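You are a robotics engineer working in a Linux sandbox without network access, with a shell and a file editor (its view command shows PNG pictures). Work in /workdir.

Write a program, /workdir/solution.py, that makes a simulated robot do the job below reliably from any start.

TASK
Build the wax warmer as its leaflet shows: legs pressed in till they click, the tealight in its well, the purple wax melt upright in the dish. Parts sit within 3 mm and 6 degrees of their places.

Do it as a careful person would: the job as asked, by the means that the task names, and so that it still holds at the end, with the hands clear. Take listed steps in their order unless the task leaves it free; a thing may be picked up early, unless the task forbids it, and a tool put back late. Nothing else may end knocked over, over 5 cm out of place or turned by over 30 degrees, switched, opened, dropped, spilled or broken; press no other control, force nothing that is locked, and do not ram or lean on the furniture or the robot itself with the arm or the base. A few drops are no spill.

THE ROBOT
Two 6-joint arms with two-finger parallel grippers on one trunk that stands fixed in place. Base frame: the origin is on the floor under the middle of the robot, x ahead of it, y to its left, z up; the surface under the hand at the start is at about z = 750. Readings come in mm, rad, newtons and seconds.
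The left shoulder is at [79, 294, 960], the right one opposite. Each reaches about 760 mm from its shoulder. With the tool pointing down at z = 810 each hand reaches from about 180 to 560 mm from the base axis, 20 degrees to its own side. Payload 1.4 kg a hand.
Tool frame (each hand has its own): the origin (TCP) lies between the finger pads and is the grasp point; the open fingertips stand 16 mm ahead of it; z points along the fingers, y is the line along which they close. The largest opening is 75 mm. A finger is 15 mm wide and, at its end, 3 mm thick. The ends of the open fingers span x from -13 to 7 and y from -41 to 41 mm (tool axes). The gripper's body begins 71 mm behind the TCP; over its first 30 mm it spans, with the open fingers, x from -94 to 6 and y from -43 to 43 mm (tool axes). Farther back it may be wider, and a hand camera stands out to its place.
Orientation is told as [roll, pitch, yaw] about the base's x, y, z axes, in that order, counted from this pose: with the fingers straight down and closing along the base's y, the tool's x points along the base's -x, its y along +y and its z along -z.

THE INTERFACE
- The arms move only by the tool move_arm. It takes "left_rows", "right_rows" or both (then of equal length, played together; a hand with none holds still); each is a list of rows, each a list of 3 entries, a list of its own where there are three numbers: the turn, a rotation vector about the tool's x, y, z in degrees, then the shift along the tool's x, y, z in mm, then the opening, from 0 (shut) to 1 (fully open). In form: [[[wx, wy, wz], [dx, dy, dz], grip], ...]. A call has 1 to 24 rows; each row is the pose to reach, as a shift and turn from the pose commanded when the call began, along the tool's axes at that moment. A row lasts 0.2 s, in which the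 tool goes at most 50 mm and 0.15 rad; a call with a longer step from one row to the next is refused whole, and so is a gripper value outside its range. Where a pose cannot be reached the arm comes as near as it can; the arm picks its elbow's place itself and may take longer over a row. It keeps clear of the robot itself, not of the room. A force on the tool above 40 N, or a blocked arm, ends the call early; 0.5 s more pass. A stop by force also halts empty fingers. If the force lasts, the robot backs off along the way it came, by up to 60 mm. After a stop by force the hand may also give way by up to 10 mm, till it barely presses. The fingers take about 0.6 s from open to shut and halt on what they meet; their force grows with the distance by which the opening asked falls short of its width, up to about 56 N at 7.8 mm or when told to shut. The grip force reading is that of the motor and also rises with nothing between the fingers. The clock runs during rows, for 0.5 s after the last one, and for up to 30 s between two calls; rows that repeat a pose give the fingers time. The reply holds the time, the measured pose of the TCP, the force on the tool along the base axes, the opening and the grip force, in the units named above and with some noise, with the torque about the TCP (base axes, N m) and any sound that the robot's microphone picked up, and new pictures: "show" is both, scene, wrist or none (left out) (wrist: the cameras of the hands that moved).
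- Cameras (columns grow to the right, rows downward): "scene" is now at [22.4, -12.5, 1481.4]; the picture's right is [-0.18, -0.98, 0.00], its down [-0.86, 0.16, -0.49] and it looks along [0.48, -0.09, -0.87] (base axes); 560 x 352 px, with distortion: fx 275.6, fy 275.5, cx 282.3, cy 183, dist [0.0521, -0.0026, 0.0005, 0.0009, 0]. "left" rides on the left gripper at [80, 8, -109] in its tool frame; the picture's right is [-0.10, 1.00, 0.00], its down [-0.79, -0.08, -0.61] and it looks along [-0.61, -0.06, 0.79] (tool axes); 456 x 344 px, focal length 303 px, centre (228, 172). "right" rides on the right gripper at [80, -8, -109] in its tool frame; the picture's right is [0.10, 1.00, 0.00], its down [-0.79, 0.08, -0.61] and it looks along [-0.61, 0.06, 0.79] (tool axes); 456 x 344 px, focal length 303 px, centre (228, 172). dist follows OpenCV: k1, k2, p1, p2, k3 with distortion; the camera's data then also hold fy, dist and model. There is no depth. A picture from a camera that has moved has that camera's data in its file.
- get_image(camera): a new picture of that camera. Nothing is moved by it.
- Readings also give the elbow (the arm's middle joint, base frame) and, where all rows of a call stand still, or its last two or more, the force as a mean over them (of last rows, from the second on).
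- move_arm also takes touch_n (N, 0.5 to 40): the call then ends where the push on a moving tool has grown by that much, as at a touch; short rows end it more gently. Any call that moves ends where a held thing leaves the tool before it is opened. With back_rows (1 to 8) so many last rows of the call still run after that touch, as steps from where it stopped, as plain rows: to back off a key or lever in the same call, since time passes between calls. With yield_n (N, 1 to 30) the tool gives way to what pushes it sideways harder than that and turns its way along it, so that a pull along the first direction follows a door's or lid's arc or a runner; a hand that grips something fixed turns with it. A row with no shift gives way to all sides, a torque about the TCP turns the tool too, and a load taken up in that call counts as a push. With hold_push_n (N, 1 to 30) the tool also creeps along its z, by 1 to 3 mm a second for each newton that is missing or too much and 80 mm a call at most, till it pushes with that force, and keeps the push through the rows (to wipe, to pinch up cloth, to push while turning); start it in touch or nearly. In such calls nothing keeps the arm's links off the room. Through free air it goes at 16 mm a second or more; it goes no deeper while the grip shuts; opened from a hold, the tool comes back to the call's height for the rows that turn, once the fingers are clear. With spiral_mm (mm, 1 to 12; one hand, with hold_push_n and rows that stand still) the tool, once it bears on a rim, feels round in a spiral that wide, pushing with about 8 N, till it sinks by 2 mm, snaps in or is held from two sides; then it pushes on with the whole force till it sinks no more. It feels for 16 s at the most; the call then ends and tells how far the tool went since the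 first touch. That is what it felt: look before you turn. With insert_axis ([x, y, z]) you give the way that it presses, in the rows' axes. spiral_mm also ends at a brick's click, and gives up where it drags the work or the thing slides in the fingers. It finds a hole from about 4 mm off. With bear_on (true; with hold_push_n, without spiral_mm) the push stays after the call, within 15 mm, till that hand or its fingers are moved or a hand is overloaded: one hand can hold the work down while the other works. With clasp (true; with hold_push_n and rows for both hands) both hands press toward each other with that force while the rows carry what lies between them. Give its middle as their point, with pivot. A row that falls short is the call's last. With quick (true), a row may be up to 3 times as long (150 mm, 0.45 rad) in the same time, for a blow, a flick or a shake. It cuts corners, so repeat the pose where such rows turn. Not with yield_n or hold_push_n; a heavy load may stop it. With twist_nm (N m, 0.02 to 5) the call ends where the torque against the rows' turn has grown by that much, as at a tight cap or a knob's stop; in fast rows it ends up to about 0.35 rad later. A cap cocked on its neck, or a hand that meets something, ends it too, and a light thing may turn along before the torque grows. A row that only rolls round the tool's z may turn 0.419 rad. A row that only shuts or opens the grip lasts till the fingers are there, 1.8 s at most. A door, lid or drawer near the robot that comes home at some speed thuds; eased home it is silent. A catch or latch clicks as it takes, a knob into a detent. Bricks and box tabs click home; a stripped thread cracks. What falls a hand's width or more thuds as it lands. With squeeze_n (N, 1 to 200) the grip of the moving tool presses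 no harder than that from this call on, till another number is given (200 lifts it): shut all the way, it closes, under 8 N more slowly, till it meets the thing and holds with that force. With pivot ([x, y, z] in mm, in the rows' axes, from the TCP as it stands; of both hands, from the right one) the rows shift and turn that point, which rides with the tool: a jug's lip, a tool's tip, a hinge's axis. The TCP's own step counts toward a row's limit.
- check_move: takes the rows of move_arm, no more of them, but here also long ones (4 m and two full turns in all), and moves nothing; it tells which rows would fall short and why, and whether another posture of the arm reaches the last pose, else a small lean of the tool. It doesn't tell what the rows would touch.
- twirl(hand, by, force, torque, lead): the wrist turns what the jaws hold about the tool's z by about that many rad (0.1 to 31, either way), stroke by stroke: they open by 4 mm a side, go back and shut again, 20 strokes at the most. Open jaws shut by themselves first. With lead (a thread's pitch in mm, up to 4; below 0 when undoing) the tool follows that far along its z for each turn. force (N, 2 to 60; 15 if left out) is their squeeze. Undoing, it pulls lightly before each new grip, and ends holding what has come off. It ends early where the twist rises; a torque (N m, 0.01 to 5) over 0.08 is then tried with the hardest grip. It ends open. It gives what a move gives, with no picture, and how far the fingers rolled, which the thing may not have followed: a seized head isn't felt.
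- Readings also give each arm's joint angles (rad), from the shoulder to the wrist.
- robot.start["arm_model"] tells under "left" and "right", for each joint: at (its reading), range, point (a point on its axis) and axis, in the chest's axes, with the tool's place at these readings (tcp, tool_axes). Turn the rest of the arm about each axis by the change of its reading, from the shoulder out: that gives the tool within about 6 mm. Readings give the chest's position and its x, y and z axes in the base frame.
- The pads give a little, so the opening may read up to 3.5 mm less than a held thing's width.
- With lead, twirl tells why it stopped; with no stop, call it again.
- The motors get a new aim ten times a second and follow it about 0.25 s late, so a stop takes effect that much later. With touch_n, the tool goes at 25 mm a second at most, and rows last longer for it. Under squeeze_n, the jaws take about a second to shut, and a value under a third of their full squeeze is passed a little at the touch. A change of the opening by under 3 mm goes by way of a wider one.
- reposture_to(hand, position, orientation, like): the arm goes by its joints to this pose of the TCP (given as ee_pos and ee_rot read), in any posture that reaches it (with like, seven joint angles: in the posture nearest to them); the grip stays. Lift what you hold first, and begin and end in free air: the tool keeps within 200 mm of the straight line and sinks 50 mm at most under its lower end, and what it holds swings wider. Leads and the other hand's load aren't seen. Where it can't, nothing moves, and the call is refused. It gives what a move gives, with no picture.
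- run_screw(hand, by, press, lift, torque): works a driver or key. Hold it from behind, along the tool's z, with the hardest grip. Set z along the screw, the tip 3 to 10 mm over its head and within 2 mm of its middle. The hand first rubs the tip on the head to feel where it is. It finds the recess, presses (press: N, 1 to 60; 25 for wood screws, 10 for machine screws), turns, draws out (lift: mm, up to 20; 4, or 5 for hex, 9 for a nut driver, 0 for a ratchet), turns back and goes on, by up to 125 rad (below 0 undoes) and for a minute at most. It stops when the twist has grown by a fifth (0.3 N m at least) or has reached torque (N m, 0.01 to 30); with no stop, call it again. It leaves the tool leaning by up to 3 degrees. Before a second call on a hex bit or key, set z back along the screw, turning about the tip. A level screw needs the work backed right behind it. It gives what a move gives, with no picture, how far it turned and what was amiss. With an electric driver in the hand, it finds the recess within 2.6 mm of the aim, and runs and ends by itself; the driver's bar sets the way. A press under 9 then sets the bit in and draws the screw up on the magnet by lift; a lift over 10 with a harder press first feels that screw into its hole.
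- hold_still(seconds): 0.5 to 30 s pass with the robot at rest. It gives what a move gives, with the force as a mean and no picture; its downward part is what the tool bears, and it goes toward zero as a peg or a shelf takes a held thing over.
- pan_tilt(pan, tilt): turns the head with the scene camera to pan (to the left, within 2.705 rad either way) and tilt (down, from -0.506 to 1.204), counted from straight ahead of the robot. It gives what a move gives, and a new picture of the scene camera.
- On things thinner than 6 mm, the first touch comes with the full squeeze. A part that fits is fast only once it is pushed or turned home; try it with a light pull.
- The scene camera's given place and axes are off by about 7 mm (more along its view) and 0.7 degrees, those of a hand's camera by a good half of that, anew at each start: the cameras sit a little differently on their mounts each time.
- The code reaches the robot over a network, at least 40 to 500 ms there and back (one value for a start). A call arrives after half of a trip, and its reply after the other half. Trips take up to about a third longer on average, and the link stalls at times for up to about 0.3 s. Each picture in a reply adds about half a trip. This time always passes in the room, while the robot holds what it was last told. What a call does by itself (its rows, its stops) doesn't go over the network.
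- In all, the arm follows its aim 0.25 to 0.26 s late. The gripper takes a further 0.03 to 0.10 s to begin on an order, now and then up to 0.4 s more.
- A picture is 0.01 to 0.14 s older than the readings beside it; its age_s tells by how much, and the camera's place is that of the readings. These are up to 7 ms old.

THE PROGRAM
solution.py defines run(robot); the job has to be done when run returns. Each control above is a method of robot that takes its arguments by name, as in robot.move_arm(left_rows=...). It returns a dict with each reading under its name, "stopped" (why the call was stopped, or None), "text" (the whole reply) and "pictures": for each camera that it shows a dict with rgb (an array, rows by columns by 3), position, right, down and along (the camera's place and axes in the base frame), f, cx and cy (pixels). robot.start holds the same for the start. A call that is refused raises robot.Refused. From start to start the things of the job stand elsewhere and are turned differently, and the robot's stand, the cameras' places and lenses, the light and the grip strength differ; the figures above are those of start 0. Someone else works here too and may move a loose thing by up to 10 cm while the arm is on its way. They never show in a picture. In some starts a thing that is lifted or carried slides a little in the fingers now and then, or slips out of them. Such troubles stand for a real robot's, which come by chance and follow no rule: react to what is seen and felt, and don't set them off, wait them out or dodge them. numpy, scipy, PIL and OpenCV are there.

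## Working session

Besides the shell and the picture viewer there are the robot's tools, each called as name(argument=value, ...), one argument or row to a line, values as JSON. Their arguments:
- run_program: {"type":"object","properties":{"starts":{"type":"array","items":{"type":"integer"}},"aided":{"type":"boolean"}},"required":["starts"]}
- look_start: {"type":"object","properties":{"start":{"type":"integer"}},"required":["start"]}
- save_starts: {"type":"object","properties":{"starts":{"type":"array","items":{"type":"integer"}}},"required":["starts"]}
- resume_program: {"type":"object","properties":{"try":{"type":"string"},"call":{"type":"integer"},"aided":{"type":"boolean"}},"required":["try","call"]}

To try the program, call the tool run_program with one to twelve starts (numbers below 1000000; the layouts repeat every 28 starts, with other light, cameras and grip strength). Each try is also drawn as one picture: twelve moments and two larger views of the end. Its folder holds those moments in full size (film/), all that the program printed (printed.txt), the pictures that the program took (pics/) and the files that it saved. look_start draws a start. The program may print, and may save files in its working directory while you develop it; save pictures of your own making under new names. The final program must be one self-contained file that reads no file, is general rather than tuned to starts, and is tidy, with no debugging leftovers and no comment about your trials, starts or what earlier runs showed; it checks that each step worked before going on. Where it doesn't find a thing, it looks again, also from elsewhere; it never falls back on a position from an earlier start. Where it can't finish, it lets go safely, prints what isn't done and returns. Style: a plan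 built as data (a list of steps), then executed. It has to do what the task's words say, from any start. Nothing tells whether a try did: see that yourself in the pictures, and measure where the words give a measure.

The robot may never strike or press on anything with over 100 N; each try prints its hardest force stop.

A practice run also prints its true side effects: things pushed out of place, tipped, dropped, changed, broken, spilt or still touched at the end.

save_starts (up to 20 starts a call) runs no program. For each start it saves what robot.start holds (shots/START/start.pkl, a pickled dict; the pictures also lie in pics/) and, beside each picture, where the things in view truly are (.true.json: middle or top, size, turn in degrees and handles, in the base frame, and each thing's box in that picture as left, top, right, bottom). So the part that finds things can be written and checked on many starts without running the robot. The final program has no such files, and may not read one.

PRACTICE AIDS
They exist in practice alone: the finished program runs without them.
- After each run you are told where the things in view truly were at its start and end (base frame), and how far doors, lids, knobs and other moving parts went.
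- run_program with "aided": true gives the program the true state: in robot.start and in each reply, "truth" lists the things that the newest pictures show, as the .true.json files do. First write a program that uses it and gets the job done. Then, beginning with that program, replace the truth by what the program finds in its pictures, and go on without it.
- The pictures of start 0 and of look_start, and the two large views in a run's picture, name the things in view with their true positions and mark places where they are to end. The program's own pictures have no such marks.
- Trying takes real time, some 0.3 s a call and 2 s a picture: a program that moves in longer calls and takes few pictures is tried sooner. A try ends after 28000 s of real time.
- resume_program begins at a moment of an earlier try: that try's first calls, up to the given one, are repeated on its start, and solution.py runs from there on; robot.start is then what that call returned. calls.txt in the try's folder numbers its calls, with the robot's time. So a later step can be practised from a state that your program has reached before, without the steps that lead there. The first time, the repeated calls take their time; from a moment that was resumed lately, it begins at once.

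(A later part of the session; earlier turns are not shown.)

```bash
cd /workdir; cat src/d_arm.py src/e_vision.py
```

```text
# ---------------------------------------------------------------- the arms

TOOL_DOWN = np.diag([-1.0, 1.0, -1.0])
WRIST_TO_TCP = np.array([44, 0, 166.3])
LOWEST = np.array([-2.58, -0.45, 0.24, -1.535, 0.035, -2.059])
HIGHEST = np.array([2.58, 2.059, 3.054, 1.535, 3.106, 2.059])
STIFFNESS = np.array([80, 80, 80, 10, 10, 10.0])                   # N m per rad
FRICTION = np.array([3.5, 7, 6, 5, 4, 4]) / 1000                   # lag behind the command
DRIFT = np.array([2.5, 2.5, 2.5, 3.5, 3.5, 3.5]) / 1000            # error that changes with the posture
FULL_OPENING = 75.0


class Arm:
    """Kinematics, errors and motion of one arm. As a frame it is the tool."""
    known = True

    def __init__(self, link, side, belief):
        self.link, self.side, self.belief = link, side, belief
        self.sign = 1 if side == 'left' else -1
        self.shoulder = np.array([60, 300 * self.sign, 960.0])
        self.park = np.array([-1.05, -0.1, 1.6, 1.35, np.pi / 2, 0])
        self.offset = belief.add(np.array([18, 18, 18, 30, 30, 35]) / 1000)
        self.sag = belief.add(np.array([0, 0.7, 0.7, 4, 5, 0]) / 1000, np.array([0, 1, 0.5, 7, 10, 0]) / 1000)
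        self.slack = belief.add(np.full(6, 0.001), np.array([-0.002, 0, 0, 0, 0, 0]))
        self.drift = belief.add(DRIFT)
        self.reading = self.command = self.read()
        self.way, self.push, self.load = np.zeros((3, 6))
        self.grip, self.held = 1.0, None
        self.take_reading()
        self.camera = Body(belief, None, self, invert(self.forward(self.reading)) @ camera_pose(
            link.robot.start['pictures'][side]), [0.006, 0.006, 0.006, 3, 3.5, 5])

    # kinematics

    def chain(self, q):
        """A point on each joint's axis, the axes, and the pose of the tool."""
        s = self.sign
        swing = rz(-s * q[0])
        upper = swing @ ry(q[1])
        fore = upper @ ry(q[2] - np.pi / 2)
        wrist = fore @ ry(q[3] - np.pi / 2)
        palm = wrist @ rx(s * (q[4] - np.pi / 2))
        R = palm @ rz(s * q[5]) @ TOOL_DOWN
        points = np.cumsum([self.shoulder, swing @ [20, 0, 0], upper @ [0, 0, 264], fore @ [245, 0, 60],
                            wrist @ [0, 0, -74], np.zeros(3)], 0)
        axes = np.array([-s * UP, swing[:, 1], swing[:, 1], swing[:, 1], s * wrist[:, 0], s * palm[:, 2]])
        return points, axes, frame(R, points[-1] + R @ WRIST_TO_TCP)

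    def forward(self, q):
        return self.chain(q)[2]

    def inverse(self, T, margin=0.0):
        """Joint angles for a pose of the tool, or None where it is out of reach."""
        w = apply(T, -WRIST_TO_TCP) - self.shoulder
        swing = np.arctan2(w[1], w[0])
        M = rz(-swing) @ T[:3, :3] @ TOOL_DOWN
        pitch = np.arctan2(M[0, 2], M[2, 2])
        out, up = np.hypot(w[0], w[1]) - 20 + 74 * np.sin(pitch), w[2] + 74 * np.cos(pitch)
        upper, fore = 264, np.hypot(245, 60)
        cosine = (out ** 2 + up ** 2 - upper ** 2 - fore ** 2) / (2 * upper * fore)
        if abs(cosine) > 1:
            return None
        bend = np.arccos(cosine)
        lift = np.arctan2(out, up) - np.arctan2(fore * np.sin(bend), upper + fore * cosine)
        elbow = bend + np.arctan2(60, 245)
        q = np.array([-self.sign * swing, lift, elbow, pitch - lift - elbow + np.pi,
                      np.pi / 2 - self.sign * np.arcsin(np.clip(M[1, 2], -1, 1)),
                      self.sign * np.arctan2(M[1, 0], M[1, 1])])
        return q if (q > LOWEST + margin).all() and (q < HIGHEST - margin).all() else None

    def reach(self, T):
        q = self.inverse(T)
        if q is None:
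            raise Mishap(f'the {self.side} hand cannot reach that far')
        return q

    def heading_to(self, point):
        return np.arctan2(*(point - self.shoulder)[1::-1])

    def weight_torque(self, q):
        points, axes, T = self.chain(q)
        centres = np.array([*(points[1:4] + points[2:5]) / 2, points[4], points[4] + T[:3, :3] @ [5, 0, 70]])
        weights = np.outer([1.47, 0.98, 0.47, 0.4, 0.75], -9.81 * UP)
        return np.array([axes[j] @ np.cross(centres - points[j], weights)[max(j - 1, 0):].sum(0) / 1000
                         for j in range(6)])

    # where the hand truly is

    def read(self):
        """The joint angles as read, refined by the finer reading of the tool's place."""
        q = np.delete(np.array(self.link.reply[f'{self.side}_joint angles'], float), 2)
        points, axes, T = self.chain(q)
        J = np.cross(axes, T[:3, 3] - points).T
        return q + J.T @ np.linalg.solve(J @ J.T + 200 ** 2 * np.eye(3), self.link.reply[f'{self.side}_ee_pos'] - T[:3, 3])

    def take_reading(self):
        before, self.reading = self.reading, self.read()
        self.width = self.link.reply[f'{self.side}_gripper_width']
        self.torque = self.weight_torque(self.reading) + self.load
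        self.belief.fade(self.drift, np.exp(-np.linalg.norm(self.reading - before) / 0.8 - 0.005), DRIFT)

    def error(self, torque, way):
        mean = self.belief.mean
        return mean[self.offset] + mean[self.sag] * torque + mean[self.slack] * way + mean[self.drift]

    def joints(self):
        return self.reading + self.error(self.torque, self.way)

    def pose(self):
        return self.forward(self.joints())

    def jacobian(self):
        points, axes, _ = self.chain(self.joints())
        twists, J = np.vstack([axes.T, np.cross(points, axes).T]), np.zeros((6, Belief.SIZE))
        for at, factor in ((self.offset, 1), (self.sag, self.torque), (self.slack, self.way), (self.drift, 1)):
            J[:, at] = twists * factor
        return J

    def holds(self):
        return self.width > self.held.shape.grip.width - 7 and not self.held.lost

    def edges(self):
        return finger_edges(self.width)

    def distance(self, points):
        return gripper_distance(apply(invert(self.pose()), points), self.width)

    def spheres(self, q, width):
        """Centres and radii of spheres that fill the arm, and which are fingertips."""
        points, _, T = self.chain(q)
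        centres, radii, tips = gripper_spheres(width)
        links = np.vstack([np.linspace(points[i], points[i + 1], n) for i, n in ((1, 4), (2, 7), (3, 3))])
        return (np.vstack([apply(T, centres), links]), np.r_[radii, np.full(len(links), 38)],
                np.r_[tips, np.zeros(len(links), bool)])

    def trunk_gap(self, q, width):
        """The gap between the gripper and the robot's deck, shoulder and neck, going by the readings."""
        centres, radii, _ = gripper_spheres(width)
        x, y, z = apply(self.forward(q - self.error(self.torque, self.way)), centres).T
        deck = np.max([x - 168, abs(y) - 440, z - 856], 0)
        posts = np.minimum(np.hypot(x - 60, abs(y) - 300) - 70, np.hypot(x, y) - 50)
        return (np.minimum(deck, posts) - np.where(radii < 30, np.minimum(radii, 14), radii + 9)).min()

    # motion

    def send(self, commands, leeway=0.0, **options):
        """Play joint commands as rows of move_arm. The arm may stall within `leeway` of their end."""
        for first in range(0, len(commands), 24):
            batch, origin = commands[first:first + 24], invert(self.forward(self.command))
            steps = [origin @ self.forward(q) for q in batch]
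            rows = [[(rotation_vector(T[:3, :3]) / DEG).tolist(), T[:3, 3].tolist(), self.grip] for T in steps]
            reply = self.link.call('move_arm', **{f'{self.side}_rows': rows}, **options)
            self.command = batch[-1]
            if reply['stopped'] or 'out of reach' in reply['text']:
                self.command = commands[-1]
                stalled = 'blocked' in reply['text'] and self.shortfall() < leeway
                self.command, self.load = self.reading + self.push, np.zeros(6)
                self.take_reading()
                if not stalled:
                    raise Mishap(f'the {self.side} arm was {reply["stopped"] or "out of reach"}')
                return

    def paced(self, commands, step, ease=True):
        """Rows through joint commands, none of them longer than `step`."""
        corners = np.array([self.command, *commands])
        fine = np.vstack([np.linspace(a, b, 8, endpoint=False) for a, b in zip(corners, corners[1:])] + [corners[-1]])
        poses = [self.forward(q) for q in fine]
        moves = [invert(a) @ b for a, b in zip(poses, poses[1:])]
        length = np.cumsum([0] + [max(np.linalg.norm(T[:3, 3]), 330 * np.linalg.norm(rotation_vector(T[:3, :3])), 1e-6)
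                                  for T in moves])
        share = np.linspace(0, 1, int(length[-1] / step * (1.35 if ease else 1)) + 2)[1:]
        if ease:
            share = share - 0.35 * np.sin(2 * np.pi * share) / (2 * np.pi)
        return list(np.array([np.interp(share * length[-1], length, joint) for joint in fine.T]).T)

    def follow(self, path, step, leeway=0.0):
        """Move through true joint angles, making up for friction and for the errors of the readings."""
        commands, way, before = [], self.way, self.joints()
        for q in path:
            way = np.where(abs(q - before) > 0.004, np.sign(q - before), way)
            push = self.push + FRICTION * (way - self.way)
            commands.append(np.clip(q - self.error(self.weight_torque(q), way) + push, LOWEST, HIGHEST))
            before = q
        rows = self.paced(commands, step)
        self.way, self.push = way, push
        self.send(rows, leeway)

    def shortfall(self):
        return np.linalg.norm((self.forward(self.reading + self.push) - self.forward(self.command))[:3, 3])

    def fly(self, path, step=38.0):
        """Move through free air, where any shortfall is the arm's own."""
        self.follow(path, step, 35.0)
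        lag = np.clip(self.command - self.reading, -0.012, 0.012)
        self.push = (lag + FRICTION * self.way) / 2
        if self.shortfall() > 7:
            self.command = self.reading + self.push

    def feel(self, path, step):
        """Move close to things, which the hand is not to meet."""
        self.follow(path, step)
        if self.shortfall() > 14:
            raise Mishap(f'the {self.side} hand met something')
        self.push = np.clip(self.command - self.reading, -0.03, 0.03)

    def line(self, T):
        """Joint angles along the straight line from here to a pose of the tool."""
        start = self.pose()
        turn, shift = rotation_vector(start[:3, :3].T @ T[:3, :3]), T[:3, 3] - start[:3, 3]
        shares = np.linspace(0, 1, int(np.linalg.norm(shift) / 20) + 2)[1:]
        return [self.reach(frame(start[:3, :3] @ rotation(turn * s), start[:3, 3] + shift * s)) for s in shares]

    def settle(self, T, point=np.zeros(3), within=0.6):
        """Come down onto a pose, again if need be: the joints stop alike only after like strokes."""
        q = self.reach(T)
        back = self.reach(raised(T, 7)) - q
        back = np.where(abs(back) > 0.008, back, 0.008 * np.where(abs(back) > 0.001, np.sign(back), 1))
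        for _ in range(4):
            self.feel([q + back, q], 10.0)
            miss = apply(self.pose(), point) - apply(T, point)
            if np.linalg.norm(miss * [1, 1, 0.4]) < within:
                return

    def press(self, T, point, force):
        """Hold the tool at T and push a point of it straight down, by setting each joint off as its spring needs."""
        q = self.reach(T)
        points, axes, _ = self.chain(q)
        self.load = (axes * np.cross(apply(T, point) - points, force * UP)).sum(1) / 1000
        command = q - self.error(self.weight_torque(q) + self.load, self.way) + self.push - self.load / STIFFNESS
        rows = self.paced([np.clip(command, LOWEST, HIGHEST)], 45.0 if force > 12 else 12.0, ease=False)
        self.send(rows, np.inf)

    def set_opening(self, width, **options):
        self.grip = min(width / FULL_OPENING, 1.0)
        self.send([self.command] * 2, **options)


class Link:
    """The robot, with the arms kept up to date on every reply."""

    def __init__(self, robot, belief):
        self.robot, self.reply, self.clicks = robot, robot.start, 0
        self.arms = [Arm(self, side, belief) for side in ('left', 'right')]

    def call(self, control, **arguments):
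        try:
            reply = getattr(self.robot, control)(**arguments)
        except self.robot.Refused as refusal:
            raise Mishap(f'{control} was refused: {refusal}') from refusal
        self.clicks += any(sound in reply.get('heard', '') for sound in ('snap', 'click'))
        if 'left_joint angles' in reply:
            self.reply = reply
            for arm in self.arms:
                arm.take_reading()
                if arm.held and f'({arm.side} hand): the held thing left' in reply['text']:
                    arm.held.lost = True
        return reply


# ---------------------------------------------------------------- seeing

Outline = namedtuple('Outline', 'pixels normals tints sure curves motion')
RAY_STEPS = np.r_[np.arange(2.5, 30, 2.5), np.arange(30, 330, 4.0)]


def camera_pose(data):
    U, _, V = np.linalg.svd(np.array([data['right'], data['down'], data['along']], float).T)
    return frame(U @ V, data['position'])


def sample(image, pixels):
    flat = (pixels.reshape(len(pixels), -1, 2) - 0.5).astype(np.float32)
    values = cv2.remap(image, flat, None, cv2.INTER_CUBIC, borderMode=cv2.BORDER_REPLICATE)
    return values.reshape(pixels.shape[:-1] + image.shape[2:])


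def response(change, level, tints):
    """How well colour changes across edges agree with the expected ones, whatever the light."""
    change = 140 * change / (level + 25)
    signed = (change * tints[:, None]).sum(-1)
    return np.where(tints.any(1)[:, None], signed, np.linalg.norm(change, axis=-1) / 1.7)


def hidden(eye, points, solids, owner=None):
    """Which points have something between them and the eye."""
    rays = points[:, None] + RAY_STEPS[:, None] * unit(eye - points)[:, None]
    rays = np.where(RAY_STEPS[:, None] < np.linalg.norm(eye - points, axis=1)[:, None, None] - 35, rays, 1e4)
    blocked = np.zeros(len(points), bool)
    for solid in solids:
        if isinstance(solid, Arm):
            blocked |= (solid.distance(rays) < 1.5).any(1)
        elif solid.distance(rays[::4, ::4]).min() < 40:
            blocked |= (solid.distance(rays) < (-0.3 if solid is owner else 0.3)).any(1)
    return blocked


class Picture:
    """One picture, and the fitting of shapes to it."""

    def __init__(self, data, camera, solids):
        self.camera, self.belief, self.solids = camera, camera.belief, solids
        self.focal, self.centre = data['f'], np.array([data['cx'], data['cy']], float)
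        rgb = np.ascontiguousarray(data['rgb'])
        if 'dist' in data:
            K = np.array([[data['f'], 0, data['cx']], [0, data.get('fy', data['f']), data['cy']], [0, 0, 1]])
            square = np.array([[data['f'], 0, data['cx']], [0, data['f'], data['cy']], [0, 0, 1]])
            rgb = cv2.undistort(rgb, K, np.array(data['dist'], float), None, square)
        self.image = rgb.astype(np.float32)
        self.blurred = cv2.GaussianBlur(self.image, (0, 0), 1.3)
        self.size = np.array(rgb.shape[1::-1])
        self.random = np.random.default_rng(0)
        self.table_colour = None

    def project(self, points):
        """Pixels of points in the room, and whether they lie in the picture."""
        X = apply(invert(self.camera.pose()), points)
        pixels = self.focal * X[..., :2] / np.maximum(X[..., 2:], 1) + self.centre
        return pixels, (X[..., 2] > 40) & ((pixels > 4) & (pixels < self.size - 4)).all(-1)

    # outlines

    def outline(self, body, edges=None, spin=0.0, solids=None):
        """The visible edge points of a body, and how a twist of the body would move them."""
        T, camera = body.pose() @ frame(rz(spin)), self.camera.pose()
        eye, edges = apply(invert(T), camera[:3, 3]), edges or body.edges()
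        traces = [edge.trace(eye, self.focal / np.linalg.norm(eye)) for edge in edges]
        curves = np.repeat(np.arange(len(edges)), [len(trace[0]) for trace in traces])
        points, tangents, inward = (np.vstack(part) for part in zip(*traces))
        points = apply(T, points)
        pixels, keep = self.project(points)
        keep &= points[:, 2] > TABLE + 2.5
        if keep.any() and not isinstance(body, Arm):
            keep[keep] = ~hidden(camera[:3, 3], points[keep], self.solids if solids is None else solids, body)
        points, pixels, curves = points[keep], pixels[keep], curves[keep]
        depth = (points - camera[:3, 3]) @ camera[:3, 2]
        slopes = (self.focal * camera[:3, :2].T - (pixels - self.centre)[:, :, None] * camera[:3, 2])
        slopes /= depth[:, None, None]
        along, inside = (np.einsum('nij,nj->ni', slopes, v[keep] @ T[:3, :3].T) for v in (tangents, inward))
        normals = unit(along[:, ::-1] * [1, -1])
        normals *= np.sign((normals * inside).sum(1, keepdims=True))
        motion = np.concatenate([np.cross(points[:, None], slopes), slopes], 2)
        tints, sure = np.array([edge.tint for edge in edges], float), np.array([not edge.faint for edge in edges])
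        return Outline(pixels, normals, tints[curves], sure[curves], curves, motion)

    def agreement(self, outline, shifts):
        """For each of some ways to shift the edge points, how much of the outline the picture shows there."""
        at, across = outline.pixels[:, None] + shifts, 2 * outline.normals[:, None]
        inside, outside = sample(self.blurred, at + across), sample(self.blurred, at - across)
        strength = np.maximum(response(inside - outside, (inside + outside) / 2, outline.tints), 0)
        return np.average(strength / (strength + 14), 0, 0.3 + outline.sure)

    def best_shift(self, outline, spread):
        """Search the poses that the belief allows for the one which the picture shows."""
        values, vectors = np.linalg.eigh(spread)
        moves = outline.motion @ (vectors * np.sqrt(np.maximum(values, 0)))
        sway, best, scale = np.sqrt(np.square(moves).sum((1, 2)).mean()), np.zeros(6), 1.5
        while sway * scale > 2:
            trials = best + scale * self.random.standard_normal((int(np.clip(5 * (sway * scale) ** 2, 200, 4000)), 6))
            trials[0] = best
            score = self.agreement(outline, (moves @ trials.T).transpose(0, 2, 1)) - 0.002 * np.square(trials).sum(1)
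            best, scale = trials[score.argmax()], scale / 3.5
        return moves @ best

    def find_edges(self, outline, pixels, reach):
        """Distance from each point to the edge nearest along its normal, and whether there is one."""
        steps = np.arange(-reach - 1.5, reach + 1.6, 0.5)
        normals = outline.normals[:, None]
        at = pixels[:, None] + steps[:, None] * normals
        profile = sum(sample(self.image, at + side * normals[..., ::-1] * [1, -1]) for side in (-0.8, 0, 0.8)) / 3
        slope = response(profile[:, 4:] - profile[:, :-4], profile.mean(1, keepdims=True), outline.tints)
        steps = steps[3:-3]
        before, here, after = slope[:, :-2], slope[:, 1:-1], slope[:, 2:]
        peaks = np.where((here >= after) & (here > before), here * np.exp(-0.5 * (steps / reach) ** 2), 0)
        best = np.arange(len(peaks)), peaks.argmax(1)
        bend = np.minimum(before[best] - 2 * here[best] + after[best], -1e-6)
        return steps[best[1]] + np.clip(0.25 * (before[best] - after[best]) / bend, -0.25, 0.25), peaks[best] > 6

    def fit(self, body, search=True):
        """Correct the belief by a body's outline, if that fits.

        Returns how much speaks for it: less than 0 if it does not fit, 0 if too little of it is in view.
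        """
        belief, outline = self.belief, self.outline(body)
        if outline.sure.sum() < 9:
            return 0.0
        prior, J = belief.mean.copy(), body.jacobian() - self.camera.jacobian()
        spread = J @ belief.cov @ J.T
        shift = self.best_shift(outline, spread) if search else 0 * outline.pixels
        for reach in (4, 2.5, 2):
            offsets, found = self.find_edges(outline, outline.pixels + shift, reach)
            H = np.einsum('ni,nij->nj', outline.normals, outline.motion)
            measured = offsets + (shift * outline.normals).sum(1) + H @ J @ (belief.mean - prior)
            same = outline.curves[:, None] == np.unique(outline.curves)
            trust = found * np.minimum(1, 16 / (same @ same.sum(0))) / 0.45 ** 2
            misses = offsets
            for scale in (reach / 2, reach / 3, reach / 4):
                weights = trust / (1 + (misses / scale) ** 2) ** 2
                shared = weights[:, None] * same          # each curve may be off as a whole by a part of a pixel
                W = np.diag(weights) - shared / (shared.sum(0) + 1 / 0.35 ** 2) @ shared.T
                gain = np.linalg.solve(np.eye(6) + H.T @ W @ H @ spread, H.T @ W)
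                pull = gain @ measured
                misses = measured - H @ spread @ pull
            belief.mean = prior + belief.cov @ J.T @ pull
            if reach > 2:
                outline = self.outline(body)
                shift = 0 * outline.pixels
                if outline.sure.sum() < 9:
                    belief.mean = prior
                    return 0.0
        merit = outline.sure / np.sqrt(same @ same.sum(0)) @ ((found & (abs(misses) < 1.1)) - 0.55)
        if merit <= 0 or pull @ spread @ pull > 30:
            belief.mean = prior
            return np.clip(merit, -2, -0.5)
        cov = belief.cov - belief.cov @ J.T @ gain @ H @ J @ belief.cov
        belief.cov = (cov + cov.T) / 2
        return merit

    def fit_spin(self, body):
        """Turn a thing with three holes until they lie where the picture has them."""
        holes, spins = [edge for edge in body.shape.edges if edge.keyed], np.arange(-60, 60, 2) * DEG
        scores = np.zeros(len(spins))
        for i, spin in enumerate(spins):
            outline = self.outline(body, holes, spin, [s for s in self.solids if isinstance(s, Arm)])
            if len(outline.pixels) >= 16:
                scores[i] = self.agreement(outline, np.zeros((1, 1, 2)))[0]
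        best = scores.argmax()
        rival = scores[abs(wrap(spins - spins[best], 120 * DEG)) > 14 * DEG].max()
        if scores[best] > 0.3 and scores[best] > 1.4 * rival:
            body.attach(body.parent)
            body.local = body.local @ frame(rz(spins[best]))
            turn = np.eye(Belief.SIZE)
            turn[body.at, body.at] = adjoint(frame(rz(-spins[best])))
            self.belief.cov = turn @ self.belief.cov @ turn.T
            self.belief.reset(slice(body.at.start + 2, body.at.start + 3), [3 * DEG])
            self.fit(body)

    def track(self, body, search=True):
        fits = self.fit(body, search) > 0
        if fits and not body.spin_known():
            self.fit_spin(body)
        return fits

    # searching the table

    def colours(self, points):
        """log(R/G), log(B/G) and log(G) at points in the room; not a number where they are out of view."""
        pixels, inside = self.project(points)
        r, g, b = np.moveaxis(np.log(np.maximum(sample(self.image, pixels), 0) + 6), -1, 0)
        return np.where(inside[..., None], np.stack([r - g, b - g, g], -1), np.nan)

    def wall_behind(self, leaflet):
        """How far behind the leaflet's middle the wall stands: a dark line runs along its foot."""
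        gaps = np.arange(96, 220, 2.0)
        grid = leaflet + np.stack(np.meshgrid(gaps, np.arange(240, 700, 5), [0], indexing='ij'), -1)[:, :, 0]
        return gaps[np.median(np.nan_to_num(self.colours(grid)[..., 2], nan=9.0), 1).argmin()]

    def covered(self, bodies, points):
        """Which points lie behind some of the given bodies."""
        cover = np.zeros(self.image.shape[:2], np.float32)
        for body in bodies:
            across, up = np.linspace(-1, 1, 61) * (body.shape.radius + 3), np.linspace(0, body.shape.height, 12)
            grid = np.stack(np.meshgrid(across, across, up), -1)
            corners = self.project(apply(body.pose(), grid[body.shape.distance(grid) < 4]))[0]
            cv2.fillConvexPoly(cover, cv2.convexHull(np.int32(np.clip(corners, -2000, 2000))), 1.0)
        return sample(cover, self.project(points)[0]) > 0.3

    def search(self, mark, wall, alike=(), alone=True):
        """Where before the wall a coloured patch fits best, and how well, from 0 to 1.

        Known things of `alike` colour are left out; a patch that is `alone` has bare table round it.
        """
        cell = 3.0
        x, y = np.meshgrid(np.arange(100, 850, cell), np.arange(-800, 650, cell), indexing='ij')
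        points = np.stack([x, y, np.full(x.shape, TABLE + mark.height)], -1)
        colours = self.colours(points)
        if self.table_colour is None:
            middle = colours[(abs(x - 450) < 190) & (abs(y + 30) < 300) & (colours[..., 2] > 4.4)]
            self.table_colour = np.median(middle, 0) if len(middle) > 500 else np.array([0.06, -0.2, 5.1])
        colours = np.nan_to_num(colours - self.table_colour, nan=9.0)

        def share(name):
            low, high = np.array(COLOURS[name]).T
            inside = np.minimum(colours - low, high - colours) / [0.04, 0.05, 0.2]
            return np.clip(inside.min(-1) + 0.5, 0, 1).astype(np.float32)

        own, table = share(mark.colour), share('table')
        covered = self.covered(alike, points)
        own[covered | (x > wall + 30)] = 0
        table[covered] = 0.5
        best = (0.0, None)
        grid = np.stack(np.meshgrid(*[np.arange(-85, 86) * cell] * 2, [0], indexing='ij'), -1)[:, :, 0]
        for heading in mark.headings:
            u, v, _ = np.moveaxis(grid @ rz(heading), -1, 0)
            patch = mark.patch(u, v)
            gap = cv2.distanceTransform(np.uint8(~patch), cv2.DIST_L2, 5) * cell
            around = (gap > 8) & (gap < 22) & (u < mark.back)
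            window = np.ix_(*[abs(grid[..., i]).max(1 - i) <= abs(grid[gap < 22, i]).max() for i in (0, 1)])

            def mean(values, kernel):
                return cv2.filter2D(values, -1, np.float32(kernel[window] / kernel.sum()))

            score = mean(own, patch) * (1 - mean(own, around))
            if alone:
                score *= np.minimum(mean(table, around) / 0.35, 1)
            at = np.unravel_index(score.argmax(), score.shape)
            if score[at] > best[0]:
                best = (score[at], frame(rz(heading), (x[at], y[at], TABLE)))
        return best


def weigh(pictures, body, guesses):
    """Keep that guess about a body which the pictures bear out best, and return how much speaks for it.

    `guesses` changes the belief for one guess after the other, and yields a head start for each.
    """
    before, best = body.save(), (-np.inf, 0.0, None)
    for favour in guesses:
        merit = sum(picture.fit(body) for picture in pictures)
        if merit + favour > best[0]:
            best = (merit + favour, merit, body.save())
        body.restore(before)
    if best[1] > 0:
        body.restore(best[2])
    return best[1]


def shifts(body):
    """Guesses that a body is where it is believed, or has shifted a little in the fingers or on its support."""
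    yield 1.0
    if isinstance(body.parent, Arm):
        for slide in np.arange(0, 0.4 * body.shape.height, 7):
            body.nudge(-slide * UP)
            body.loosen([0.02, 0.12, 0.03, 4, 0.5, 4], body.parent.pose())
            yield 0.0
    else:
        turns = body.shape.keyed or body.shape is BLOCK or tilt_of(body.pose()) > 0.5
        sigma = [0.1, 0.1, 0, 4, 4, 4] if body.parent else [0, 0, 0.2 * turns, 10, 10, 0]
        body.loosen(sigma, frame(position=body.middle()))
        yield 0.0
```

```bash
cd /workdir; cat src/f_plan.py src/g_scene.py
```

```text
# ---------------------------------------------------------------- choosing poses and ways

ANCHOR = np.array([0, 0, 10.0])                      # the point of the tool that goes on a part's axis
TIP_CORNERS = np.array([[6.3, 0, 16], [-8.3, 0, 16]])
STRETCHED = 0.95                                     # below this the elbow follows small moves poorly
SPINS = np.array([frame(rz(spin * DEG)) for spin in range(0, 360, 10)])


def heading_of(T):
    return np.arctan2(-T[0, 1], T[1, 1])


def hold_poses(grip):
    """Poses of the tool in the axes of a part that it grips, by kind and by spin; and the pitch of each kind."""
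    poses, pitches = [], []
    for pitch, tips, side in product(np.arange(-175, 181, 5), grip.tips, (1, -1) if grip.offset else (1,)):
        R = ry(pitch * DEG) @ TOOL_DOWN
        height = tips - ((TIP_CORNERS - ANCHOR) @ R[2]).min() if abs(pitch) <= 65 else tips + 5
        poses.append(frame(R, [0, side * grip.offset, height] - R @ ANCHOR))
        pitches.append(pitch)
    return SPINS @ np.array(poses)[:, None], np.array(pitches)


def opening_for(shape, T):
    return shape.grip.opening if tilt_of(T) < 0.8 else min(shape.grip.width + 16, FULL_OPENING)


def above(arm, T, height):
    """Joint angles with the tool that much higher, leaning forward where it must."""
    heading = arm.heading_to(T[:3, 3])
    for lean in np.arange(0, 50, 4) * DEG:
        R = rz(heading) @ ry(-lean) @ rz(-heading) @ T[:3, :3]
        q = arm.inverse(frame(R, T[:3, 3] + height * UP), 0.05)
        if q is not None and q[2] > STRETCHED - 0.2:
            return q
    return None


def tucked(arm, q):
    return np.r_[q[0], arm.park[1:]]


def strain(q):
    """How awkward a posture is."""
    margin = min((q - LOWEST).min(), (HIGHEST - q).min())
    return 12 * abs(q[4] - np.pi / 2) + 5 * abs(q[5]) + 150 * max(0.2 - margin, 0) + 400 * max(STRETCHED - q[2], 0)


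class Room:
    """What one arm has to keep clear of, as believed now."""

    def __init__(self, arm, other, things, corner):
        self.arm, self.other, self.corner = arm, other.spheres(other.joints(), other.width)[:2], corner
        self.things = [(thing, invert(thing.pose())) for thing in things if thing is not arm.held]
        self.load = np.zeros((0, 3))
        if arm.held:
            shape, turns = arm.held.shape, np.arange(10) * 2 * np.pi / 10
            self.load = apply(arm.held.relative(), [(shape.radius * np.cos(a), shape.radius * np.sin(a), z)
                                                    for a in turns for z in np.linspace(0, shape.height, 3)])

    def gaps(self, centres, radii, but=None):
        """For each sphere, its gap to the nearest thing other than `but`."""
        p = centres - self.corner
        table, wall = p[:, 2], -p[:, 0]
        next_table = np.minimum(np.maximum(720 - p[:, 1], p[:, 2] - 130), easel(p - [-200, 985, 0]))
        other = (np.linalg.norm(centres[:, None] - self.other[0], axis=2) - self.other[1]).min(1) - 33
        things = [thing.shape.distance(apply(T, centres)) for thing, T in self.things if thing is not but]
        return np.min([table, wall, next_table, other, *things], 0) - radii

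    def clearance(self, q, width):
        """The least gap of the arm and its load to anything."""
        centres, radii, _ = self.arm.spheres(q, width)
        load = apply(self.arm.forward(q), self.load)
        gap = self.gaps(np.vstack([centres, load]), np.r_[radii, np.zeros(len(load))]).min()
        return min(gap, self.arm.trunk_gap(q, width) + 10)

    def grip_gaps(self, q, width, part):
        """The least gaps of the arm and of its fingertips to anything but the part that they are at."""
        centres, radii, tips = self.arm.spheres(q, width)
        gaps = self.gaps(centres, radii, part)
        return min(gaps[~tips].min(), self.arm.trunk_gap(q, width)), gaps[tips].min()

    def route(self, goal):
        """The shortest of some ways to a posture that keeps clear of everything."""
        arm, start, width = self.arm, self.arm.joints(), max(self.arm.width, 10)
        ends = [(arm.forward(q)[:3, 3], self.clearance(q, width)) for q in (start, goal)]
        checked = {}

        def exits(q):
            lifts = [lift for lift in (above(arm, arm.forward(q), h) for h in (50, 110, 170)) if lift is not None]
            return [[]] + [[lift] for lift in lifts] + [[tucked(arm, q)]] + [[lift, tucked(arm, q)] for lift in lifts[1:2]]

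        def spare(a, b):
            key = a.tobytes() + b.tobytes()
            if key not in checked:
                checked[key] = min(self.clearance(q, width) - min(30, *(
                    gap - 3 + 0.25 * np.linalg.norm(arm.forward(q)[:3, 3] - end) for end, gap in ends))
                    for q in np.linspace(a, b, int(abs(b - a).max() / 0.05) + 2))
            return checked[key]

        routes = [[start, *out, *back[::-1], goal] for out, back in product(exits(start), exits(goal))]
        routes.sort(key=lambda route: np.linalg.norm(np.diff(route, axis=0) * [2, 2, 2, 1, 1, 0.5], axis=1).sum())
        best = (-np.inf, None)
        for route in routes:
            least = min(spare(a, b) for a, b in zip(route, route[1:]))
            if least > best[0]:
                best = (least, route)
            if least >= 0:
                break
        if best[0] < -15:
            raise Mishap(f'the {arm.side} arm has no free way')
        return best[1][1:]

    def hold_costs(self, part, hands, width, slack):
        """What speaks against each of some poses of the hand at a part. The tips may lack `slack` of room."""
        costs = np.full(hands.shape[:-2], np.inf)
        for index in zip(*np.nonzero((hands[..., 2, 2] < -0.41) & (abs(hands[..., 2, 1]) < 0.38))):
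            hand = hands[index]
            q = self.arm.inverse(hand, 0.07)
            if q is None or q[2] < STRETCHED - 0.3 or self.arm.inverse(raised(hand, 35), 0.04) is None:
                continue
            gap, tip_gap = self.grip_gaps(q, width, part)
            if gap < 2 or tip_gap < -slack:
                continue
            for height in (35, 85):
                lifted = above(self.arm, hand, height)
                gap = -1 if lifted is None else min(gap, *self.grip_gaps(lifted, width, part))
            if gap > 2:
                costs[index] = strain(q) + 600 / min(gap, 25) + 100 * abs(hand[2, 1]) + 4 * max(8 - tip_gap, 0)
        return costs

    def vantage(self, target, heading, pitch, distance, solids, must_see):
        """A free posture near the wished one from which the hand's camera sees a point."""
        arm, mount = self.arm, self.arm.camera.relative()
        spot = lambda reach: apply(mount, unit(np.array([0, -0.23, 1])) * reach)
        choices = []
        for turn, tilt, further in product(np.arange(-90, 91, 10), (-20, -10, 0, 10, 20), (0, 40, 90, 150)):
            R = rz(heading + turn * DEG) @ ry(pitch + tilt * DEG) @ TOOL_DOWN
            T = frame(R, target - R @ spot(distance + further))
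            q = arm.inverse(T, 0.08)
            if q is not None:
                choices.append((0.5 * abs(turn) + 0.8 * abs(tilt) + 0.25 * further + strain(q), q, T))
        best = (np.inf, None)
        for cost, q, T in sorted(choices, key=lambda choice: choice[0]):
            if cost < best[0]:
                gap = self.clearance(q, FULL_OPENING)
                if gap > 18:
                    cost += 1.5 * max(40 - gap, 0)
                    if len(must_see):
                        cost += 70 * hidden(apply(T, mount[:3, 3]), np.array(must_see), solids).mean()
                    best = min(best, (cost, q), key=lambda choice: choice[0])
        return best[1]


# ---------------------------------------------------------------- the things on the table

SLOTS = [frame(position=(0, y, 11)) for y in (-50, 0, 50)]           # of the legs, in their block


class Scene:
    """The things on the table, and the ways to find them."""

    def __init__(self, robot):
        self.belief = belief = Belief()
        self.link = Link(robot, belief)
        self.arms = self.link.arms
        self.head = Body(belief, None, None, np.eye(4), [0.01, 0.01, 0.01, 6, 6, 8])
        self.ahead = self.gaze = tuple(robot.start['head pan, tilt'])
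        self.untouched = [Body(belief, shape) for shape in (LEAFLET, BASE, BLOCK, RING, DISH, TEALIGHT, MELT)]
        self.leaflet, self.base, self.block, self.ring, self.dish, self.tealight, self.melt = self.untouched
        self.legs = [Body(belief, LEG, self.block, slot, [0.012, 0.012, 0, 1, 1, 0.4]) for slot in SLOTS]
        self.rest = Body(belief, REST, self.ring, frame(position=(0, 0, -14)))
        self.bodies = self.untouched + self.legs + [self.rest]
        self.wall_gap = 97.0

    def things(self):
        return [thing for thing in self.bodies if thing.known]

    def other(self, arm):
        return self.arms[1 - self.arms.index(arm)]

    def room(self, arm):
        return Room(arm, self.other(arm), self.things(), self.corner())

    def corner(self):
        """The foot of the wall behind the leaflet."""
        return self.leaflet.pose()[:3, 3] + [self.wall_gap, 0, 0] if self.leaflet.known else np.array([2000, 0, TABLE])

    def disturb(self, part):
        """The part is no longer as it was laid out."""
        if part in self.untouched:
            self.untouched.remove(part)
        if self.rest.parent is part:
            self.rest.attach(None)

    # moving about

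    def rise(self, arm, height):
        """Take a hand straight up, as far as it goes."""
        lifts = [above(arm, arm.pose(), share * height) for share in (0.25, 0.5, 1)]
        arm.fly([q for q in lifts if q is not None] or [arm.joints()], 15.0)

    def travel(self, arm, goal):
        if goal is None:
            raise Mishap(f'the {arm.side} hand cannot reach that far')
        if abs(goal - arm.joints()).max() > 0.06:
            arm.fly(self.room(arm).route(goal))

    def park(self):
        """Take both arms out of the view; one may have to wait for the other."""
        first, second = sorted(self.arms, key=lambda arm: arm.held is not None)
        for turn, arm in enumerate((first, second, first)):
            try:
                if abs(arm.park - arm.joints()).max() > 0.2:
                    self.travel(arm, tucked(arm, arm.joints()))
                    self.travel(arm, arm.park)
            except Mishap:
                if turn:
                    raise

    def face(self, arm, target, turn=0, pitch=-20, distance=220, must_see=()):
        """Bring a hand's camera to where it sees a point, if it can."""
        solids = [thing for thing in self.things() if not isinstance(thing.parent, Arm)]
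        q = self.room(arm).vantage(target, arm.heading_to(target) + turn, pitch * DEG, distance, solids, must_see)
        if q is not None:
            arm.set_opening(FULL_OPENING)
            self.travel(arm, q)
        return q is not None

    # looking

    def picture(self, arm=None):
        name = arm.side if arm else 'scene'
        data = self.link.call('get_image', camera=name)['pictures'][name]
        if not arm:
            self.head.local = camera_pose(data)
        return Picture(data, arm.camera if arm else self.head, self.things() + self.arms)

    def look(self, arms, focus=()):
        """Correct the belief by the hands' pictures. Returns them, and the things in `focus` that were missed."""
        self.link.call('hold_still', seconds=0.5)
        pictures = [self.picture(arm) for arm in arms]
        missed = [thing for thing in focus if weigh(pictures, thing, shifts(thing)) <= 0]
        for picture, thing in product(pictures, self.things()):
            if thing in focus and thing not in missed and not thing.spin_known():
                picture.fit_spin(thing)
            elif thing not in focus and thing not in (self.leaflet, self.rest):
                picture.track(thing)
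        return pictures, missed

    def expect(self, arms, *things):
        for thing in self.look(arms, things)[1]:
            raise Mishap(f'the {thing.shape.name} is not where it was')

    def views(self):
        """Pictures of the table: straight ahead first, then from elsewhere."""
        for turn, nod in ((0, 0), (0.35, 0.1), (-0.35, 0.1), (0, -0.15)):
            self.park()
            gaze = (self.ahead[0] + turn, min(self.ahead[1] + nod, 1.2))
            if gaze != self.gaze:
                self.link.call('pan_tilt', pan=gaze[0], tilt=gaze[1])
                self.head.loosen([0.003, 0.003, 0.003, 1, 1, 1])
                self.gaze = gaze
            yield self.picture()
        for arm, swing in product([arm for arm in self.arms if not arm.held], (0.0, 0.5)):
            self.park()
            self.travel(arm, np.r_[swing, arm.park[1:]])
            yield self.picture(arm)

    def survey(self, needed):
        """Find the things that are laid out, or see that they are still where they were."""
        missing = self.untouched
        for picture in self.views():
            missing = [thing for thing in missing if not self.locate(picture, thing)]
            if not any(thing in missing for thing in needed):
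                return
        raise Mishap('cannot find the ' + ', the '.join(t.shape.name for t in needed if t in missing))

    def locate(self, picture, thing):
        """Find a standing thing in a picture of the table; the leaflet comes first."""
        if thing.known and (thing is self.leaflet or picture.fit(thing) > 0):
            return True
        if not (self.leaflet.known or thing is self.leaflet):
            return False
        score, T = picture.search(thing.shape.mark, self.corner()[0], [self.leaflet] * self.leaflet.known)
        if score < 0.4:
            return False
        if thing.known:
            if np.linalg.norm((T - thing.pose())[:2, 3]) < 10:
                return True
            if thing.shape.keyed:
                T[:3, :3] = rz(yaw_of(thing.pose()))
            elif (T[:3, 0] @ thing.pose()[:3, 0]) < 0:
                T = T @ frame(rz(np.pi))
        spin = 1.0 if thing.shape.keyed else 0.06 if len(thing.shape.mark.headings) > 1 else 0
        sigma = [0.002, 0.002, spin, 15, 15, 6 if thing is self.ring and thing.known else 0.3]
        thing.put(None, raised(T, 14 * (thing is self.ring)), sigma)
        picture.solids = self.things() + self.arms
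        picture.track(thing, search=False)
        if thing is self.leaflet:
            self.wall_gap = picture.wall_behind(thing.pose()[:3, 3])
        return True

    def calibrate(self):
        """Learn each arm's errors from views of the base."""
        for arm in self.arms:
            for turn, pitch, distance in ((0, -15, 300), (30, -35, 260), (-30, -20, 240)):
                if self.face(arm, self.base.middle(), turn * DEG, pitch, distance):
                    self.expect([arm], self.base)
            self.park()

    def inspect(self, thing):
        """Look at a thing with three holes from close by until it is known how they lie."""
        target = apply(thing.pose(), thing.shape.height * UP)
        arms = sorted(self.arms, key=lambda arm: abs(np.linalg.norm(target - arm.shoulder) - 420))
        for distance, arm in product((220, 190), arms):
            if not thing.spin_known() and not arm.held and self.face(arm, target, 0, -12, distance):
                self.expect([arm], thing)
                self.park()
        if not thing.spin_known():
            raise Mishap(f'cannot see the holes of the {thing.shape.name}')

    # a part that has gone astray

    def find(self, part, homes):
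        """Search for a part, in its homes (support, pose) and wherever its colour shows, and see how it lies."""
        spots, tried, last = [support.pose() @ seat for support, seat in homes], [], part.middle()
        for picture in self.views():
            spots += self.sightings(picture, part)
            for spot in sorted(spots, key=lambda spot: np.linalg.norm(spot[:2, 3] - last[:2])):
                if all(np.linalg.norm(spot - old) > 15 for old in tried):
                    tried.append(spot)
                    if self.identify(part, spot, homes):
                        return self.park()
        raise Mishap(f'cannot find the {part.shape.name}')

    def sightings(self, picture, part):
        """Where the part's colour shows, on the table or on whatever the line of sight meets first."""
        mark, warm = part.shape.mark, (BLOCK, REST, LEG, TEALIGHT)
        alike = [thing for thing in self.things() if thing is self.leaflet or (part.shape in warm and thing.shape in warm)]
        score, T = picture.search(mark, self.corner()[0], alike, alone=False)
        if score < 0.25:
            return []
        point = T[:3, 3] + mark.height * UP
        ray = point + np.arange(160, -1, -2)[:, None] * unit(picture.camera.pose()[:3, 3] - point)
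        met = np.min([thing.distance(ray) for thing in self.things() if thing.shape is not LEG], 0) < 5
        return [frame(T[:3, :3], ray[met.argmax()] if met.any() else point)]

    def identify(self, part, spot, homes):
        point = spot[:3, 3]
        self.park()
        arms = sorted(self.arms, key=lambda arm: np.linalg.norm(point - arm.shoulder))
        arms = [arm for arm in arms if self.face(arm, point, must_see=[point + 10 * UP])]
        pictures = self.look(arms)[0]
        for picture in pictures:
            picture.solids.append(part)
        if weigh(pictures, part, self.guesses(part, spot, homes)) > 3:
            return True
        part.lost = True
        return False

    def guesses(self, part, spot, homes):
        """The ways in which a part may lie near a spot: at home, flat on the table, or leaning on something."""
        shape, point = part.shape, spot[:3, 3]
        spin = [0, 0, 1.0 * shape.keyed, 0, 0, 0]
        for support, seat in homes:
            if np.linalg.norm((support.pose() @ seat - spot)[:2, 3]) < 70:
                part.put(support, raised(seat, 2), np.add(spin, [0.05, 0.05, 0, 2, 2, 3]))
                yield 1.0
        turns = 2 if shape is LEG else 10
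        for (rest, height), lean, turn in product(shape.rests, (None, 0, 18, -18), range(turns)):
            tilt = rest + (lean or 0)
            if 0 <= tilt <= 180 and (tilt % 180 or not turn) and (not lean or shape is LEG or rest == 0):
                middle = np.r_[point[:2], TABLE + height] if lean is None else point
                part.put(None, shape.lying(yaw_of(spot) + 2 * np.pi * turn / turns, tilt, middle), spin)
                heading = 0.5 * turns ** 0.5 / 7 * bool(tilt % 180)
                sigma = [0.005, 0.005, heading, 9, 9, 0.3] if lean is None else [0.12, 0.12, heading, 9, 9, 9]
                part.loosen(sigma, frame(position=middle))
                yield 1.0 if lean is None else 0.0
```

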